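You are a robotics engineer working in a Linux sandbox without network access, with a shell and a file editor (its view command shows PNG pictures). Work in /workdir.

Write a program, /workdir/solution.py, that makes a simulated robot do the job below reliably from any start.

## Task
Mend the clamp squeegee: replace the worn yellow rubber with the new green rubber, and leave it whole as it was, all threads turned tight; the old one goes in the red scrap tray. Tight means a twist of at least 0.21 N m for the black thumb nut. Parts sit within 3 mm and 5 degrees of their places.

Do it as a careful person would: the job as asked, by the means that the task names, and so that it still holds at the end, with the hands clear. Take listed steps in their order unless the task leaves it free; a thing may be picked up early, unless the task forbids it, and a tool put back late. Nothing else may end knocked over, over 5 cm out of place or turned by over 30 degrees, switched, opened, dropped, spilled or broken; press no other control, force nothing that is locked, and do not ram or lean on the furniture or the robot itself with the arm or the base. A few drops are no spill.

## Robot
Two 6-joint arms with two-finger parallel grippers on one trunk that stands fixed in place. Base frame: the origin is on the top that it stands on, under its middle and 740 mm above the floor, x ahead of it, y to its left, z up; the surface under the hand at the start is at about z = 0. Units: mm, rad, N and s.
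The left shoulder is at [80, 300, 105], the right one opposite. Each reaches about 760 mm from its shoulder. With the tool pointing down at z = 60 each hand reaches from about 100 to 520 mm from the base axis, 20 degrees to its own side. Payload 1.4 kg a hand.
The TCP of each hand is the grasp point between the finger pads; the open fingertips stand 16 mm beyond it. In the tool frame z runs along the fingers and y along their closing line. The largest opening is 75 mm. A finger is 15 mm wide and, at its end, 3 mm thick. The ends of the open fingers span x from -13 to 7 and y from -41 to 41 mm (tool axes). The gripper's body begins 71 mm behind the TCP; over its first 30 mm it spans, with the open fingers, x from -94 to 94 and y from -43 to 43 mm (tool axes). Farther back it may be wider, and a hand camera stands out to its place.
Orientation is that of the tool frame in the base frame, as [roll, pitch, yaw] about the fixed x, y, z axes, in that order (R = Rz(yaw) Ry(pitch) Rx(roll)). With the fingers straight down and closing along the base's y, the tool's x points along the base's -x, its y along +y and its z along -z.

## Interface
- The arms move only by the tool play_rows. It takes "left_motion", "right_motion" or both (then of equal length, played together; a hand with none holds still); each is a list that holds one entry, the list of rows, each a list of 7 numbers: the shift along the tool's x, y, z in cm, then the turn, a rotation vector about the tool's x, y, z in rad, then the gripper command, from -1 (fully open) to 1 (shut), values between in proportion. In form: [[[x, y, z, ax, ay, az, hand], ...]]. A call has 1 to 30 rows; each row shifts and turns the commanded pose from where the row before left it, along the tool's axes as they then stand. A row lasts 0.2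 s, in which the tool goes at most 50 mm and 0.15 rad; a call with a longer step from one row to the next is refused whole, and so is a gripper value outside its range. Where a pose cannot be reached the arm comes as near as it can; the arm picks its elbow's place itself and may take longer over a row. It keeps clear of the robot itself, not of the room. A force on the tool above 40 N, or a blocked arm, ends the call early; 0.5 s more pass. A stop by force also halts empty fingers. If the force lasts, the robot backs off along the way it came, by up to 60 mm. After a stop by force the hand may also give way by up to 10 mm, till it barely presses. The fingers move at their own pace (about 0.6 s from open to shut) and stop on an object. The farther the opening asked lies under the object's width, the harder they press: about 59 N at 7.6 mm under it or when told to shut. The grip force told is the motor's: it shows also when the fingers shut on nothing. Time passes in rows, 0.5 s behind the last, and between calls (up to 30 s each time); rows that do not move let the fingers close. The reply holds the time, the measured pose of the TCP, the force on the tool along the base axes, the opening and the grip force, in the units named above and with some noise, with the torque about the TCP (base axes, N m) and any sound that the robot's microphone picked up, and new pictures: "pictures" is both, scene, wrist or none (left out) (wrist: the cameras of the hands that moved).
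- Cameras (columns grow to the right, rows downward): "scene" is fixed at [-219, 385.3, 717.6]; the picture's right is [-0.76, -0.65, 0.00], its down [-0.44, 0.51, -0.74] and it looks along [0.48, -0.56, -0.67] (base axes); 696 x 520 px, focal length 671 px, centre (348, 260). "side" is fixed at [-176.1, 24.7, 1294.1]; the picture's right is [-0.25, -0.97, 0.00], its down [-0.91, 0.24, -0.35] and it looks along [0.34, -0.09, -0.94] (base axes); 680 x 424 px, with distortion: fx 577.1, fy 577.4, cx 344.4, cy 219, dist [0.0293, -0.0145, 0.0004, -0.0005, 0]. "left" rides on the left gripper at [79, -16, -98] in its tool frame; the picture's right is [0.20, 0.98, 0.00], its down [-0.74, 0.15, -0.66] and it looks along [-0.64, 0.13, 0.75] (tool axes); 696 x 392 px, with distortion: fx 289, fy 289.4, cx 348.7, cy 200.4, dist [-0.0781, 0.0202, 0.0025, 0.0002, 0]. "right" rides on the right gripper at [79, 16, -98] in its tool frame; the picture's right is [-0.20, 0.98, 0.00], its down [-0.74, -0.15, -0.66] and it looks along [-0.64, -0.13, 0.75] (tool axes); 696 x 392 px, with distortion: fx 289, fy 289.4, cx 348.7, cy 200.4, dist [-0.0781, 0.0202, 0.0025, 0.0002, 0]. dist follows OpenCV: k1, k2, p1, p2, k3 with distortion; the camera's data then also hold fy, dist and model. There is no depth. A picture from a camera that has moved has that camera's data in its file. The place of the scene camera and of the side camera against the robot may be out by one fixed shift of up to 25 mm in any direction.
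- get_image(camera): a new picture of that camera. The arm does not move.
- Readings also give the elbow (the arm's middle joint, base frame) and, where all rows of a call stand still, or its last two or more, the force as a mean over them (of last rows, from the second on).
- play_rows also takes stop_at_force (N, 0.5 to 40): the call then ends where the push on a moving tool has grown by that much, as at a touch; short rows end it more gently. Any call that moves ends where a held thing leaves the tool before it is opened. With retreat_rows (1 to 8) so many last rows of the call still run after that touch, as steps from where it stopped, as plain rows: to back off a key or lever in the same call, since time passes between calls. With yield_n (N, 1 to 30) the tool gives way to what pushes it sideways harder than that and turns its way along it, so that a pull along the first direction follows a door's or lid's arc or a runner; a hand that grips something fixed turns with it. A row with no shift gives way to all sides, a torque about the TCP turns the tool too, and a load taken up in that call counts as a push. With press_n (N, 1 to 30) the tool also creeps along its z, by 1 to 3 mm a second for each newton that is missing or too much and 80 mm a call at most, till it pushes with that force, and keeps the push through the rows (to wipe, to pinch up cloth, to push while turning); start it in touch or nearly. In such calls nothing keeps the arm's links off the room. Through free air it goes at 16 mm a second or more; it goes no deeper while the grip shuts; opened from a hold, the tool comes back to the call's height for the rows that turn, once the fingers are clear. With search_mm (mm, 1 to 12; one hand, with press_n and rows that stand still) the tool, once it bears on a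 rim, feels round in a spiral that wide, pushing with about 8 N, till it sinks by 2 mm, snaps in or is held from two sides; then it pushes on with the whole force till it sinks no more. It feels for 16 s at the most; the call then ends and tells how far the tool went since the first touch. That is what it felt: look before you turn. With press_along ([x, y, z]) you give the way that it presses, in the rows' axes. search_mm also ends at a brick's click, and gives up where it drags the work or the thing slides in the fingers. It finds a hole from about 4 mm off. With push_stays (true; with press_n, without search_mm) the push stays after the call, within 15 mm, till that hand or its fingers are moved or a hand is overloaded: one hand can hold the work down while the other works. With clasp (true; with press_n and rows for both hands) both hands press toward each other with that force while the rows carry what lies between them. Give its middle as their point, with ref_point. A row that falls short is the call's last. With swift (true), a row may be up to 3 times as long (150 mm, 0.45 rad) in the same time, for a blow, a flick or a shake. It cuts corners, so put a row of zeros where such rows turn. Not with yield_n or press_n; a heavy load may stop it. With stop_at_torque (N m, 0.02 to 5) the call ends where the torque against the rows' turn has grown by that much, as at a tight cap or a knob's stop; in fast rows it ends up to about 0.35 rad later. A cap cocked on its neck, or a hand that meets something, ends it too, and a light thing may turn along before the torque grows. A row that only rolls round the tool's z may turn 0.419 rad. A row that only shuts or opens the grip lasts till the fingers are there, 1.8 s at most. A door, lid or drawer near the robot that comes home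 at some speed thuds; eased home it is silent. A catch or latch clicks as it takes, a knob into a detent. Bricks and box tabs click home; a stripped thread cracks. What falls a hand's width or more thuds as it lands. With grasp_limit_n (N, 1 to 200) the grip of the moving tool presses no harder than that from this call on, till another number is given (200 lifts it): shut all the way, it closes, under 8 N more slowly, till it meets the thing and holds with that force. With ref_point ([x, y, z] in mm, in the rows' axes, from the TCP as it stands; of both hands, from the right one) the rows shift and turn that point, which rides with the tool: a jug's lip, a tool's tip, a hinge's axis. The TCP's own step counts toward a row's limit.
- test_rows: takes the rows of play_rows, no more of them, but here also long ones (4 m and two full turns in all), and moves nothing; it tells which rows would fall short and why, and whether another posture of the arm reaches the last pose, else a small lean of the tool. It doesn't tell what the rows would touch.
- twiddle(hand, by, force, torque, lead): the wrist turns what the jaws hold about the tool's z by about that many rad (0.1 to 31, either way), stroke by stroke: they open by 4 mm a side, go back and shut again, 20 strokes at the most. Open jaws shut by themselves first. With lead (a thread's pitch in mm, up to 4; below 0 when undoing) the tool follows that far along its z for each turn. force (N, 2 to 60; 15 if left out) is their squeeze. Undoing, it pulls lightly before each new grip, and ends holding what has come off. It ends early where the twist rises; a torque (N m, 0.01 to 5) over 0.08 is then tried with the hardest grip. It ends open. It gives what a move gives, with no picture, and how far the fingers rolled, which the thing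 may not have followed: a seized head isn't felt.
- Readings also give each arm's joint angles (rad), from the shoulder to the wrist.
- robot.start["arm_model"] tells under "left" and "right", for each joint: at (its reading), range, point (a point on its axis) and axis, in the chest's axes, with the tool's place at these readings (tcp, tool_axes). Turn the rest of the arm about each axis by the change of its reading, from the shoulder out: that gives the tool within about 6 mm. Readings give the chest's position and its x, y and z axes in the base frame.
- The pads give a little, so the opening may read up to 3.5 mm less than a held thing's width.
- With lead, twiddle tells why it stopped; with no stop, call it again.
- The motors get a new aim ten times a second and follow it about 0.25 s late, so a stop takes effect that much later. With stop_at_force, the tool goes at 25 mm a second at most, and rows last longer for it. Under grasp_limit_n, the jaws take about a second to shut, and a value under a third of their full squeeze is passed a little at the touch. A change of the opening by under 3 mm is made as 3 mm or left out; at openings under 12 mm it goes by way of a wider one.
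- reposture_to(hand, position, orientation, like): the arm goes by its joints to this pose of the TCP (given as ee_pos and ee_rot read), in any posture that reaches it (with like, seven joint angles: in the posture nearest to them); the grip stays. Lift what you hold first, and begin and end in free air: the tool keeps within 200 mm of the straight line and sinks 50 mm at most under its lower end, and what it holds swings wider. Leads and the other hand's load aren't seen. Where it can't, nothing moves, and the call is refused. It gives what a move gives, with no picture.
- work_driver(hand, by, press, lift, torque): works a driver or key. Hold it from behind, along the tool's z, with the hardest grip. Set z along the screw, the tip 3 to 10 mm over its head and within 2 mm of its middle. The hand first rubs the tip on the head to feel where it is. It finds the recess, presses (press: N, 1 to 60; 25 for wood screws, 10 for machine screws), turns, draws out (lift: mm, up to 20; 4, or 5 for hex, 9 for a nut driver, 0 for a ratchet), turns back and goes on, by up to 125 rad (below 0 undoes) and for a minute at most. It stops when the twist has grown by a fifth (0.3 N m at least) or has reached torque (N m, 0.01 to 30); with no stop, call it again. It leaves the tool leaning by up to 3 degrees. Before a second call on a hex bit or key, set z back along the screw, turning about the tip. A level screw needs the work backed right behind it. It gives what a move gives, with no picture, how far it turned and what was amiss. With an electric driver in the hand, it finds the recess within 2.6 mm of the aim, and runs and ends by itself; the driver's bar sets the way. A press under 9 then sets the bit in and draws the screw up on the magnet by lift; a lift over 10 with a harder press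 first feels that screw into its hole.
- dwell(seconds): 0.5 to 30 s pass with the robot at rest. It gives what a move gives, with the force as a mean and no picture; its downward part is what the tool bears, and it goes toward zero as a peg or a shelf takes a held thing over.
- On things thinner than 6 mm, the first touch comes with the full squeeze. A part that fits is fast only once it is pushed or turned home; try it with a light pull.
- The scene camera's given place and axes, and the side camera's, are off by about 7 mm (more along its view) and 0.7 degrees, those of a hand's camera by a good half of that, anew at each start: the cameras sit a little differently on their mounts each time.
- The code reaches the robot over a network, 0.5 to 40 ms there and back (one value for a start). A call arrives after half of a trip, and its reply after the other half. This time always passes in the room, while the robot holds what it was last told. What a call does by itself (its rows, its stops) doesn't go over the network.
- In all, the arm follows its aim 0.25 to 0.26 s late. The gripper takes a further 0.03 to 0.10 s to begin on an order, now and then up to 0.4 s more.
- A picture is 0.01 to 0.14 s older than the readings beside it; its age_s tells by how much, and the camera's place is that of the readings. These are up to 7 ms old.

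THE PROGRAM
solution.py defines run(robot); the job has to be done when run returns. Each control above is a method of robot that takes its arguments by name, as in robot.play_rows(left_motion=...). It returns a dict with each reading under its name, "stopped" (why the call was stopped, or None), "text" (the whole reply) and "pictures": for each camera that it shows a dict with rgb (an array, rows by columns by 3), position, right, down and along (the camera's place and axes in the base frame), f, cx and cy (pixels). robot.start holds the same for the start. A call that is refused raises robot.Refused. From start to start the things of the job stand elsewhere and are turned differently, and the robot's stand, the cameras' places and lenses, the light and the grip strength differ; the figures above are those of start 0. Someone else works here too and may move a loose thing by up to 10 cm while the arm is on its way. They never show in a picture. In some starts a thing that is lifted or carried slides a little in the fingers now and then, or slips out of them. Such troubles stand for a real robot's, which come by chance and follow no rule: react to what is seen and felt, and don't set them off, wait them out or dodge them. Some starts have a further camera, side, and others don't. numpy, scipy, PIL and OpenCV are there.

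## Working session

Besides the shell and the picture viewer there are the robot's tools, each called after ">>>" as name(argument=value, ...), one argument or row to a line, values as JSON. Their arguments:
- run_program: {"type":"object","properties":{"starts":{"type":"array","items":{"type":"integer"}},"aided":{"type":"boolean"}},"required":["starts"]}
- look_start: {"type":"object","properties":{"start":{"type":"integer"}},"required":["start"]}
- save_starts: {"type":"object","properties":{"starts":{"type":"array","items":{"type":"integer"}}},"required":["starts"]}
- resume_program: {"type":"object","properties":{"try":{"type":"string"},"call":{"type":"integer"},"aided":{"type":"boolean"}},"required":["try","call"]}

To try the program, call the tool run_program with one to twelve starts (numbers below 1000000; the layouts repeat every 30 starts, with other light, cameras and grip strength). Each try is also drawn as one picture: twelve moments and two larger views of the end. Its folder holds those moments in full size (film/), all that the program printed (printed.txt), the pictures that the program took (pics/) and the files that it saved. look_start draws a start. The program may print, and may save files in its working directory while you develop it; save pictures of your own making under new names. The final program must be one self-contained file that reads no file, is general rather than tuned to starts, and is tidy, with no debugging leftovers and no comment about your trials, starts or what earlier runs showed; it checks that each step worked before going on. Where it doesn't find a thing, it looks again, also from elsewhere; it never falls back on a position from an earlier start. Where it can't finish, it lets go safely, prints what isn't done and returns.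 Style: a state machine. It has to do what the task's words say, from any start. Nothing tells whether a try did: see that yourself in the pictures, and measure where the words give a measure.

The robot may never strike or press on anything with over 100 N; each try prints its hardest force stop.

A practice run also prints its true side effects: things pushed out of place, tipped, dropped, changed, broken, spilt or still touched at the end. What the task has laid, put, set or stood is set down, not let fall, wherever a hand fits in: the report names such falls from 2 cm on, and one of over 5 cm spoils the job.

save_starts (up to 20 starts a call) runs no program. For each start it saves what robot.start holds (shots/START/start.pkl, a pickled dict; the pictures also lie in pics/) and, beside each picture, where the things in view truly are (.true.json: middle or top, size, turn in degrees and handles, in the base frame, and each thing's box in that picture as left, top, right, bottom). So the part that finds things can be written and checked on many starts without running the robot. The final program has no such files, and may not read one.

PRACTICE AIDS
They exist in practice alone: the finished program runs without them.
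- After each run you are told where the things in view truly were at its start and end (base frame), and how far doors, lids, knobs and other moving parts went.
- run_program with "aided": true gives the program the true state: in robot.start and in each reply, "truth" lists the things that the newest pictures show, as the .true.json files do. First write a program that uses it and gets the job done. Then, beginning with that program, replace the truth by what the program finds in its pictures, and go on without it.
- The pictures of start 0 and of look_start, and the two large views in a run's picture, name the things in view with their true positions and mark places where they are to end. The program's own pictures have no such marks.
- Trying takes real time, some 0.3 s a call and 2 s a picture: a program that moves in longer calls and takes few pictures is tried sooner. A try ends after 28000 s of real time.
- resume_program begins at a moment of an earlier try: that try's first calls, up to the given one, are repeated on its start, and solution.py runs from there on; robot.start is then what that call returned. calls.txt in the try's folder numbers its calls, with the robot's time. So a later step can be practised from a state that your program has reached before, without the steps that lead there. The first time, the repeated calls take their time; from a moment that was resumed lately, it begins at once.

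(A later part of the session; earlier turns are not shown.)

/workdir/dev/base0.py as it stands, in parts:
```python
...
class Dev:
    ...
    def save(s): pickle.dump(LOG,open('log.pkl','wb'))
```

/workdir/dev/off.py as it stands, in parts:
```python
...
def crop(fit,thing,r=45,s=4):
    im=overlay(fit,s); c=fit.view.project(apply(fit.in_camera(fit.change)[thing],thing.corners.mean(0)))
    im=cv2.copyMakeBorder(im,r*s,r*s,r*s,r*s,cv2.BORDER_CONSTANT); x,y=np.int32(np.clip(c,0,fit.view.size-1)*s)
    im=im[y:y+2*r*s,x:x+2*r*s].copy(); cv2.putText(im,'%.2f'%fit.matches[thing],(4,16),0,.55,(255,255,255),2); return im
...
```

>>> run_program(
  starts=[430,431,432,433,434,435,436,437,438,439],
)

```text
start 430: the program ran to its end; ended at 842 s after 459 calls; force stops 0; side effects: none; picture: runs/047_start430/film.png
truly, at the start (base frame, mm): new green rubber middle [260.0, 222.0, 22.0], turned 5.0 degrees; clamp bar middle [305.0, -100.0, 32.0], turned -85.0 degrees; black thumb nut middle [301.0, -40.0, 46.0], turned -85.0 degrees; black thumb nut middle [310.0, -160.0, 46.0], turned -85.0 degrees; worn yellow rubber middle [295.0, -101.0, 21.0], turned -85.0 degrees; red scrap tray top [307.0, -371.0, 13.0], turned 5.0 degrees; red scrap tray middle [307.0, -371.0, 20.0], turned 5.0 degrees; squeegee handle middle [343.0, -97.0, 28.0], turned -85.0 degrees; squeegee board middle [285.0, -102.0, 9.0], turned -85.0 degrees; squeegee leaflet middle [556.0, -84.0, 133.0], turned -88.0 degrees
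truly, at the end (base frame, mm): new green rubber middle [295.0, -99.0, 21.0], turned -87.0 degrees; clamp bar middle [305.0, -99.0, 32.0], turned -86.0 degrees; black thumb nut middle [300.0, -40.0, 46.0], turned -13.0 degrees; black thumb nut middle [309.0, -159.0, 46.0], turned -8.0 degrees; worn yellow rubber middle [306.0, -373.0, 18.0], turned -175.0 degrees; red scrap tray top [307.0, -371.0, 13.0], turned 5.0 degrees; red scrap tray middle [307.0, -371.0, 20.0], turned 5.0 degrees; squeegee handle middle [342.0, -97.0, 28.0], turned -86.0 degrees; squeegee board middle [285.0, -102.0, 9.0], turned -85.0 degrees; squeegee leaflet middle [556.0, -84.0, 133.0], turned -88.0 degrees
The left nut is tight at 0.38 N m.
The right nut is tight at 0.35 N m.
The squeegee is mended.

start 431: the program ran to its end; ended at 869 s after 464 calls; force stops 0; side effects: none; picture: runs/047_start431/film.png
truly, at the start (base frame, mm): new green rubber middle [311.0, 245.0, 22.0], turned 6.0 degrees; clamp bar middle [366.0, -76.0, 32.0], turned -84.0 degrees; black thumb nut middle [359.0, -16.0, 46.0], turned -84.0 degrees; black thumb nut middle [372.0, -136.0, 46.0], turned -84.0 degrees; worn yellow rubber middle [356.0, -77.0, 21.0], turned -84.0 degrees; red scrap tray top [374.0, -347.0, 13.0], turned 6.0 degrees; red scrap tray middle [374.0, -347.0, 20.0], turned 6.0 degrees; squeegee handle middle [403.0, -72.0, 28.0], turned -84.0 degrees; squeegee board middle [346.0, -78.0, 9.0], turned -84.0 degrees; squeegee leaflet middle [616.0, -77.0, 133.0], turned -87.0 degrees
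truly, at the end (base frame, mm): new green rubber middle [355.0, -76.0, 21.0], turned -84.0 degrees; clamp bar middle [367.0, -76.0, 32.0], turned -85.0 degrees; black thumb nut middle [360.0, -16.0, 46.0], turned 9.0 degrees; black thumb nut middle [371.0, -135.0, 46.0], turned -12.0 degrees; worn yellow rubber middle [374.0, -347.0, 18.0], turned -174.0 degrees; red scrap tray top [374.0, -347.0, 13.0], turned 6.0 degrees; red scrap tray middle [374.0, -347.0, 20.0], turned 6.0 degrees; squeegee handle middle [403.0, -72.0, 28.0], turned -85.0 degrees; squeegee board middle [346.0, -78.0, 9.0], turned -84.0 degrees; squeegee leaflet middle [616.0, -77.0, 133.0], turned -87.0 degrees
The left nut is tight at 0.36 N m.
The right nut is tight at 0.42 N m.
The squeegee is mended.

start 432: the program ran to its end; ended at 957 s after 507 calls; force stops 0; side effects: none; picture: runs/047_start432/film.png
truly, at the start (base frame, mm): new green rubber middle [262.0, 221.0, 22.0], turned 6.0 degrees; clamp bar middle [314.0, -101.0, 32.0], turned -84.0 degrees; black thumb nut middle [308.0, -41.0, 46.0], turned -84.0 degrees; black thumb nut middle [320.0, -161.0, 46.0], turned -84.0 degrees; worn yellow rubber middle [304.0, -102.0, 21.0], turned -84.0 degrees; red scrap tray top [320.0, -372.0, 13.0], turned 6.0 degrees; red scrap tray middle [320.0, -372.0, 20.0], turned 6.0 degrees; squeegee handle middle [351.0, -97.0, 28.0], turned -84.0 degrees; squeegee board middle [294.0, -103.0, 9.0], turned -84.0 degrees; squeegee leaflet middle [576.0, -57.0, 133.0], turned -85.0 degrees
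truly, at the end (base frame, mm): new green rubber middle [305.0, -101.0, 21.0], turned -85.0 degrees; clamp bar middle [315.0, -100.0, 32.0], turned -84.0 degrees; black thumb nut middle [308.0, -40.0, 46.0], turned 7.0 degrees; black thumb nut middle [319.0, -160.0, 46.0], turned 4.0 degrees; worn yellow rubber middle [320.0, -373.0, 18.0], turned -174.0 degrees; red scrap tray top [320.0, -372.0, 13.0], turned 6.0 degrees; red scrap tray middle [320.0, -372.0, 20.0], turned 6.0 degrees; squeegee handle middle [351.0, -97.0, 28.0], turned -85.0 degrees; squeegee board middle [294.0, -103.0, 9.0], turned -84.0 degrees; squeegee leaflet middle [576.0, -57.0, 133.0], turned -85.0 degrees
Setback (put the new rubber on the studs): the left arm stopped in row 8 (left hand): the held thing left the tool; the commanded pose is now the measured one
Setback (put the new rubber on the studs): the new rubber is not where it was
The left nut is tight at 0.39 N m.
The right nut is tight at 0.38 N m.
The squeegee is mended.

start 433: the program ran to its end; ended at 855 s after 456 calls; force stops 0; side effects: none; picture: runs/047_start433/film.png
truly, at the start (base frame, mm): new green rubber middle [323.0, 200.0, 22.0], turned -3.0 degrees; clamp bar middle [328.0, -125.0, 32.0], turned -93.0 degrees; black thumb nut middle [331.0, -65.0, 46.0], turned -93.0 degrees; black thumb nut middle [325.0, -185.0, 46.0], turned -93.0 degrees; worn yellow rubber middle [318.0, -125.0, 21.0], turned -93.0 degrees; red scrap tray top [295.0, -394.0, 13.0], turned -3.0 degrees; red scrap tray middle [295.0, -394.0, 20.0], turned -3.0 degrees; squeegee handle middle [365.0, -127.0, 28.0], turned -93.0 degrees; squeegee leaflet middle [585.0, -182.0, 133.0], turned -89.0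 degrees; squeegee board middle [308.0, -124.0, 9.0], turned -93.0 degrees; type board middle [520.0, -155.0, -130.0], turned -94.0 degrees
truly, at the end (base frame, mm): new green rubber middle [317.0, -125.0, 21.0], turned -93.0 degrees; clamp bar middle [328.0, -126.0, 32.0], turned -93.0 degrees; black thumb nut middle [330.0, -66.0, 46.0], turned -13.0 degrees; black thumb nut middle [324.0, -186.0, 46.0], turned -23.0 degrees; worn yellow rubber middle [294.0, -395.0, 18.0], turned 177.0 degrees; red scrap tray top [295.0, -394.0, 13.0], turned -3.0 degrees; red scrap tray middle [295.0, -394.0, 20.0], turned -3.0 degrees; squeegee handle middle [364.0, -128.0, 28.0], turned -93.0 degrees; squeegee leaflet middle [585.0, -182.0, 133.0], turned -89.0 degrees; squeegee board middle [308.0, -124.0, 9.0], turned -93.0 degrees; type board middle [520.0, -155.0, -130.0], turned -94.0 degrees
The left nut is tight at 0.36 N m.
The right nut is tight at 0.39 N m.
The squeegee is mended.

start 434: the program ran to its end; ended at 969 s after 537 calls; force stops 0; side effects: none; picture: runs/047_start434/film.png
truly, at the start (base frame, mm): new green rubber middle [307.0, 221.0, 22.0], turned 2.0 degrees; clamp bar middle [338.0, -103.0, 32.0], turned -88.0 degrees; black thumb nut middle [336.0, -43.0, 46.0], turned -88.0 degrees; black thumb nut middle [340.0, -163.0, 46.0], turned -88.0 degrees; worn yellow rubber middle [328.0, -104.0, 21.0], turned -88.0 degrees; red scrap tray top [328.0, -374.0, 13.0], turned 2.0 degrees; red scrap tray middle [328.0, -374.0, 20.0], turned 2.0 degrees; squeegee handle middle [376.0, -102.0, 28.0], turned -88.0 degrees; squeegee board middle [318.0, -104.0, 9.0], turned -88.0 degrees; squeegee leaflet middle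 [587.0, -125.0, 133.0], turned -88.0 degrees
truly, at the end (base frame, mm): new green rubber middle [327.0, -104.0, 21.0], turned -88.0 degrees; clamp bar middle [339.0, -104.0, 32.0], turned -88.0 degrees; black thumb nut middle [336.0, -43.0, 46.0], turned 4.0 degrees; black thumb nut middle [340.0, -163.0, 46.0], turned 0.0 degrees; worn yellow rubber middle [327.0, -375.0, 18.0], turned -178.0 degrees; red scrap tray top [328.0, -374.0, 13.0], turned 2.0 degrees; red scrap tray middle [328.0, -374.0, 20.0], turned 2.0 degrees; squeegee handle middle [375.0, -102.0, 28.0], turned -88.0 degrees; squeegee board middle [318.0, -104.0, 9.0], turned -88.0 degrees; squeegee leaflet middle [587.0, -125.0, 133.0], turned -88.0 degrees
Setback (lift off the clamp bar): the right arm stopped in row 11 (right hand): the held thing left the tool; the commanded pose is now the measured one
Setback (put the new rubber on the studs): the left arm stopped in row 7 (left hand): the held thing left the tool; the commanded pose is now the measured one
Setback (put the new rubber on the studs): the right arm stopped in row 7 (right hand): the held thing left the tool; the commanded pose is now the measured one
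The left nut is tight at 0.36 N m.
The right nut is tight at 0.36 N m.
The squeegee is mended.

start 435: the program ran to its end; ended at 856 s after 461 calls; force stops 0; side effects: none; picture: runs/047_start435/film.png
truly, at the start (base frame, mm): new green rubber middle [302.0, 222.0, 22.0], turned 5.0 degrees; clamp bar middle [348.0, -100.0, 32.0], turned -85.0 degrees; black thumb nut middle [343.0, -40.0, 46.0], turned -85.0 degrees; black thumb nut middle [353.0, -160.0, 46.0], turned -85.0 degrees; worn yellow rubber middle [338.0, -101.0, 21.0], turned -85.0 degrees; red scrap tray top [351.0, -371.0, 13.0], turned 5.0 degrees; red scrap tray middle [351.0, -371.0, 20.0], turned 5.0 degrees; squeegee handle middle [386.0, -97.0, 28.0], turned -85.0 degrees; squeegee board middle [328.0, -102.0, 9.0], turned -85.0 degrees; squeegee leaflet middle [599.0, -101.0, 133.0], turned -90.0 degrees
truly, at the end (base frame, mm): new green rubber middle [339.0, -100.0, 21.0], turned -86.0 degrees; clamp bar middle [348.0, -98.0, 32.0], turned -86.0 degrees; black thumb nut middle [344.0, -39.0, 46.0], turned 10.0 degrees; black thumb nut middle [352.0, -159.0, 46.0], turned -10.0 degrees; worn yellow rubber middle [351.0, -371.0, 18.0], turned -175.0 degrees; red scrap tray top [351.0, -371.0, 13.0], turned 5.0 degrees; red scrap tray middle [351.0, -371.0, 20.0], turned 5.0 degrees; squeegee handle middle [386.0, -96.0, 28.0], turned -86.0 degrees; squeegee board middle [328.0, -102.0, 9.0], turned -85.0 degrees; squeegee leaflet middle [599.0, -101.0, 133.0], turned -90.0 degrees
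The left nut is tight at 0.39 N m.
The right nut is tight at 0.44 N m.
The squeegee is mended.

start 436: the program ran to its end; ended at 867 s after 464 calls; force stops 0; side effects: none; picture: runs/047_start436/film.png
truly, at the start (base frame, mm): new green rubber middle [324.0, 234.0, 22.0], turned 3.0 degrees; clamp bar middle [358.0, -90.0, 32.0], turned -87.0 degrees; black thumb nut middle [355.0, -30.0, 46.0], turned -87.0 degrees; black thumb nut middle [361.0, -150.0, 46.0], turned -87.0 degrees; worn yellow rubber middle [348.0, -91.0, 21.0], turned -87.0 degrees; red scrap tray top [350.0, -361.0, 13.0], turned 3.0 degrees; red scrap tray middle [350.0, -361.0, 20.0], turned 3.0 degrees; squeegee handle middle [395.0, -89.0, 28.0], turned -87.0 degrees; squeegee board middle [338.0, -91.0, 9.0], turned -87.0 degrees; squeegee leaflet middle [606.0, -103.0, 133.0], turned -91.0 degrees
truly, at the end (base frame, mm): new green rubber middle [348.0, -89.0, 21.0], turned -87.0 degrees; clamp bar middle [359.0, -89.0, 32.0], turned -87.0 degrees; black thumb nut middle [356.0, -29.0, 46.0], turned 4.0 degrees; black thumb nut middle [361.0, -149.0, 46.0], turned 1.0 degrees; worn yellow rubber middle [349.0, -362.0, 18.0], turned -178.0 degrees; red scrap tray top [350.0, -361.0, 13.0], turned 3.0 degrees; red scrap tray middle [350.0, -361.0, 20.0], turned 3.0 degrees; squeegee handle middle [396.0, -88.0, 28.0], turned -88.0 degrees; squeegee board middle [338.0, -91.0, 9.0], turned -87.0 degrees; squeegee leaflet middle [606.0, -103.0, 133.0], turned -91.0 degrees
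The left nut is tight at 0.35 N m.
The right nut is tight at 0.40 N m.
The squeegee is mended.

start 437: the program ran to its end; ended at 879 s after 474 calls; force stops 0; side effects: none; picture: runs/047_start437/film.png
truly, at the start (base frame, mm): new green rubber middle [292.0, 199.0, 22.0], turned -2.0 degrees; clamp bar middle [298.0, -127.0, 32.0], turned -92.0 degrees; black thumb nut middle [301.0, -67.0, 46.0], turned -92.0 degrees; black thumb nut middle [296.0, -187.0, 46.0], turned -92.0 degrees; worn yellow rubber middle [288.0, -126.0, 21.0], turned -92.0 degrees; red scrap tray top [267.0, -396.0, 13.0], turned -2.0 degrees; red scrap tray middle [267.0, -396.0, 20.0], turned -2.0 degrees; squeegee handle middle [336.0, -128.0, 28.0], turned -92.0 degrees; squeegee leaflet middle [545.0, -116.0, 133.0], turned -94.0 degrees; squeegee board middle [278.0, -126.0, 9.0], turned -92.0 degrees
truly, at the end (base frame, mm): new green rubber middle [290.0, -125.0, 21.0], turned -93.0 degrees; clamp bar middle [299.0, -125.0, 32.0], turned -93.0 degrees; black thumb nut middle [301.0, -66.0, 46.0], turned -23.0 degrees; black thumb nut middle [296.0, -186.0, 46.0], turned -36.0 degrees; worn yellow rubber middle [267.0, -396.0, 18.0], turned 177.0 degrees; red scrap tray top [267.0, -396.0, 13.0], turned -2.0 degrees; red scrap tray middle [267.0, -396.0, 20.0], turned -2.0 degrees; squeegee handle middle [336.0, -128.0, 28.0], turned -93.0 degrees; squeegee leaflet middle [545.0, -116.0, 133.0], turned -94.0 degrees; squeegee board middle [278.0, -126.0, 9.0], turned -92.0 degrees
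Setback (start the right nut): the right nut is not where it was
The left nut is tight at 0.38 N m.
The right nut is tight at 0.40 N m.
The squeegee is mended.

start 438: the program ran to its end; ended at 849 s after 461 calls; force stops 0; side effects: none; picture: runs/047_start438/film.png
truly, at the start (base frame, mm): new green rubber middle [295.0, 196.0, 22.0], turned 0.0 degrees; clamp bar middle [315.0, -129.0, 32.0], turned -90.0 degrees; black thumb nut middle [315.0, -69.0, 46.0], turned -90.0 degrees; black thumb nut middle [315.0, -189.0, 46.0], turned -90.0 degrees; worn yellow rubber middle [305.0, -129.0, 21.0], turned -90.0 degrees; red scrap tray top [296.0, -399.0, 13.0], turned 0.0 degrees; red scrap tray middle [296.0, -399.0, 20.0], turned 0.0 degrees; squeegee handle middle [353.0, -129.0, 28.0], turned -90.0 degrees; squeegee board middle [295.0, -129.0, 9.0], turned -90.0 degrees; squeegee leaflet middle [571.0, -79.0, 133.0], turned -92.0 degrees
truly, at the end (base frame, mm): new green rubber middle [305.0, -128.0, 21.0], turned -90.0 degrees; clamp bar middle [316.0, -128.0, 32.0], turned -90.0 degrees; black thumb nut middle [315.0, -69.0, 46.0], turned -12.0 degrees; black thumb nut middle [314.0, -189.0, 46.0], turned -16.0 degrees; worn yellow rubber middle [295.0, -400.0, 18.0], turned -180.0 degrees; red scrap tray top [295.0, -399.0, 13.0], turned 0.0 degrees; red scrap tray middle [295.0, -399.0, 20.0], turned 0.0 degrees; squeegee handle middle [352.0, -129.0, 28.0], turned -90.0 degrees; squeegee board middle [295.0, -129.0, 9.0], turned -90.0 degrees; squeegee leaflet middle [571.0, -79.0, 133.0], turned -92.0 degrees
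The left nut is tight at 0.43 N m.
The right nut is tight at 0.35 N m.
The squeegee is mended.

start 439: the program ran to its end; ended at 839 s after 457 calls; force stops 0; side effects: none; picture: runs/047_start439/film.png
truly, at the start (base frame, mm): new green rubber middle [322.0, 203.0, 22.0], turned -4.0 degrees; clamp bar middle [322.0, -123.0, 32.0], turned -94.0 degrees; black thumb nut middle [325.0, -63.0, 46.0], turned -94.0 degrees; black thumb nut middle [318.0, -183.0, 46.0], turned -94.0 degrees; worn yellow rubber middle [312.0, -122.0, 21.0], turned -94.0 degrees; red scrap tray top [285.0, -391.0, 13.0], turned -4.0 degrees; red scrap tray middle [285.0, -391.0, 20.0], turned -4.0 degrees; squeegee handle middle [359.0, -125.0, 28.0], turned -94.0 degrees; squeegee leaflet middle [574.0, -160.0, 133.0], turned -95.0 degrees; squeegee board middle [302.0, -121.0, 9.0], turned -94.0 degrees
truly, at the end (base frame, mm): new green rubber middle [311.0, -121.0, 21.0], turned -94.0 degrees; clamp bar middle [321.0, -122.0, 32.0], turned -94.0 degrees; black thumb nut middle [326.0, -62.0, 46.0], turned -20.0 degrees; black thumb nut middle [317.0, -182.0, 46.0], turned -10.0 degrees; worn yellow rubber middle [283.0, -392.0, 18.0], turned 177.0 degrees; red scrap tray top [284.0, -391.0, 13.0], turned -4.0 degrees; red scrap tray middle [284.0, -391.0, 20.0], turned -4.0 degrees; squeegee handle middle [359.0, -125.0, 28.0], turned -94.0 degrees; squeegee leaflet middle [574.0, -160.0, 133.0], turned -95.0 degrees; squeegee board middle [302.0, -122.0, 9.0], turned -94.0 degrees
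The left nut is tight at 0.42 N m.
The right nut is tight at 0.48 N m.
The squeegee is mended.
```

```bash
cd /workdir && python3 - <<'E'
from PIL import Image, ImageDraw
import glob
W=Image.new('RGB',(2000,1200))
for k,s in enumerate(range(420,440)):
    f=sorted(glob.glob(f'runs/04[67]_start{s}/film/*.png'))[-1]
    im=Image.open(f).convert('RGB').crop((110,20,550,350)).resize((400,300),Image.LANCZOS)
    ImageDraw.Draw(im).text((4,4),str(s),fill='yellow')
    W.paste(im,(400*(k%5),300*(k//5)))
W.save('/tmp/ends047.png')
E
cat dev/src/[a-z]_*.py | cmp - solution.py && cmp solution.py runs/047_start439/solution.py && cmp solution.py runs/045_start410/solution.py && echo "final file = tested file"
cat runs/04[567]_start*/printed.txt | grep -o "tight at [0-9.]*" | sort | sed -n '1p;$p'
grep -c "is mended" runs/04[567]_start*/printed.txt | grep -c ":1"
grep Setback runs/04[567]_start*/printed.txt | cut -c1-175
```

```text
final file = tested file
tight at 0.35
tight at 0.50
30
runs/045_start413/printed.txt:Setback (start the right nut): the right nut is not where it was
runs/045_start414/printed.txt:Setback (put the clamp bar back): the right arm stopped in row 6 (right hand): the held thing left the tool; the commanded pose is now the measur
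runs/045_start416/printed.txt:Setback (put the new rubber on the studs): the new rubber is not where it was
runs/046_start421/printed.txt:Setback (put the new rubber on the studs): the left arm stopped in row 16 (left hand): the held thing left the tool; the commanded pose is now th
runs/047_start432/printed.txt:Setback (put the new rubber on the studs): the left arm stopped in row 8 (left hand): the held thing left the tool; the commanded pose is now the
runs/047_start432/printed.txt:Setback (put the new rubber on the studs): the new rubber is not where it was
runs/047_start434/printed.txt:Setback (lift off the clamp bar): the right arm stopped in row 11 (right hand): the held thing left the tool; the commanded pose is now the measu
runs/047_start434/printed.txt:Setback (put the new rubber on the studs): the left arm stopped in row 7 (left hand): the held thing left the tool; the commanded pose is now the
runs/047_start434/printed.txt:Setback (put the new rubber on the studs): the right arm stopped in row 7 (right hand): the held thing left the tool; the commanded pose is now t
runs/047_start437/printed.txt:Setback (start the right nut): the right nut is not where it was
```

View /tmp/ends047.png

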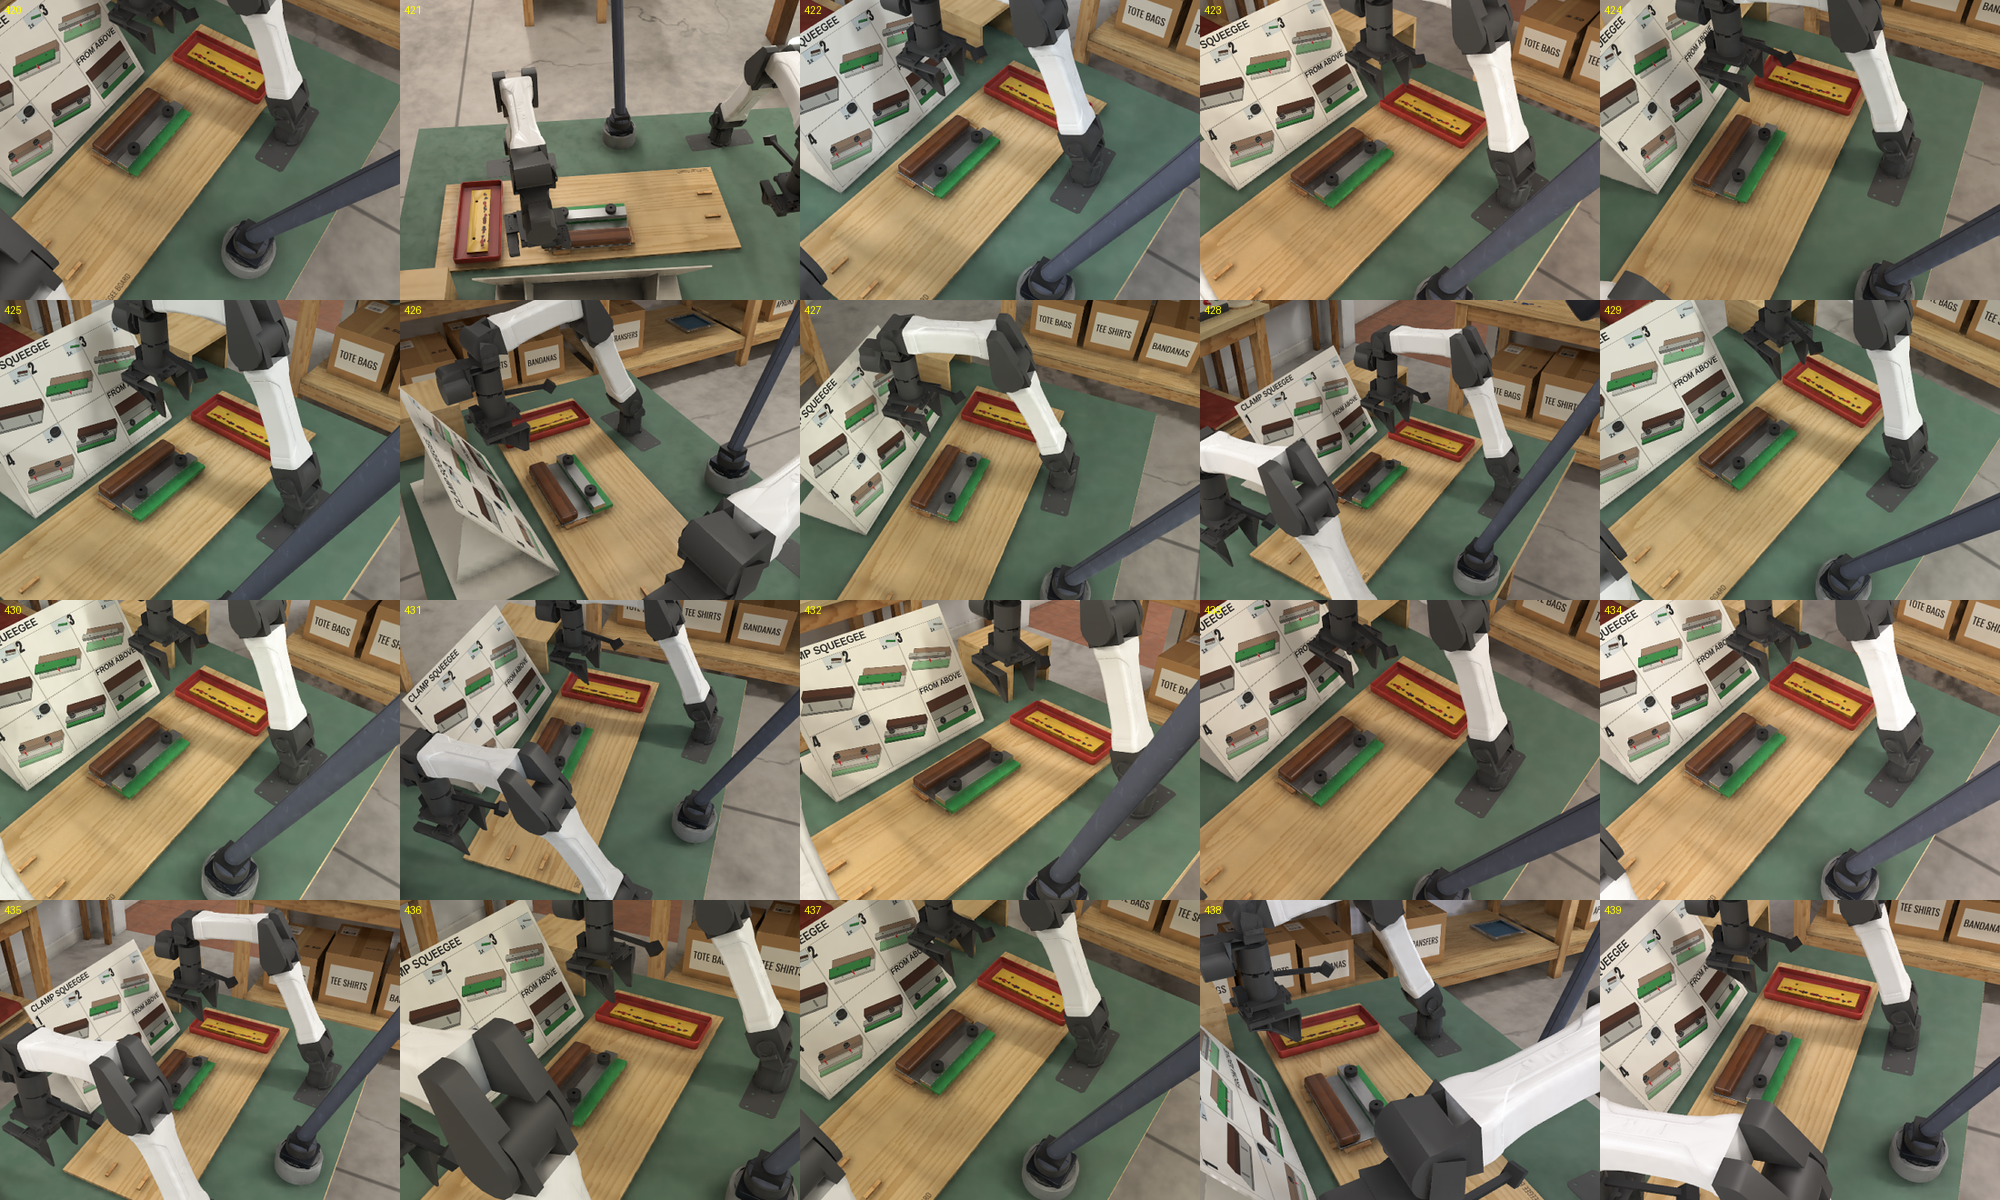

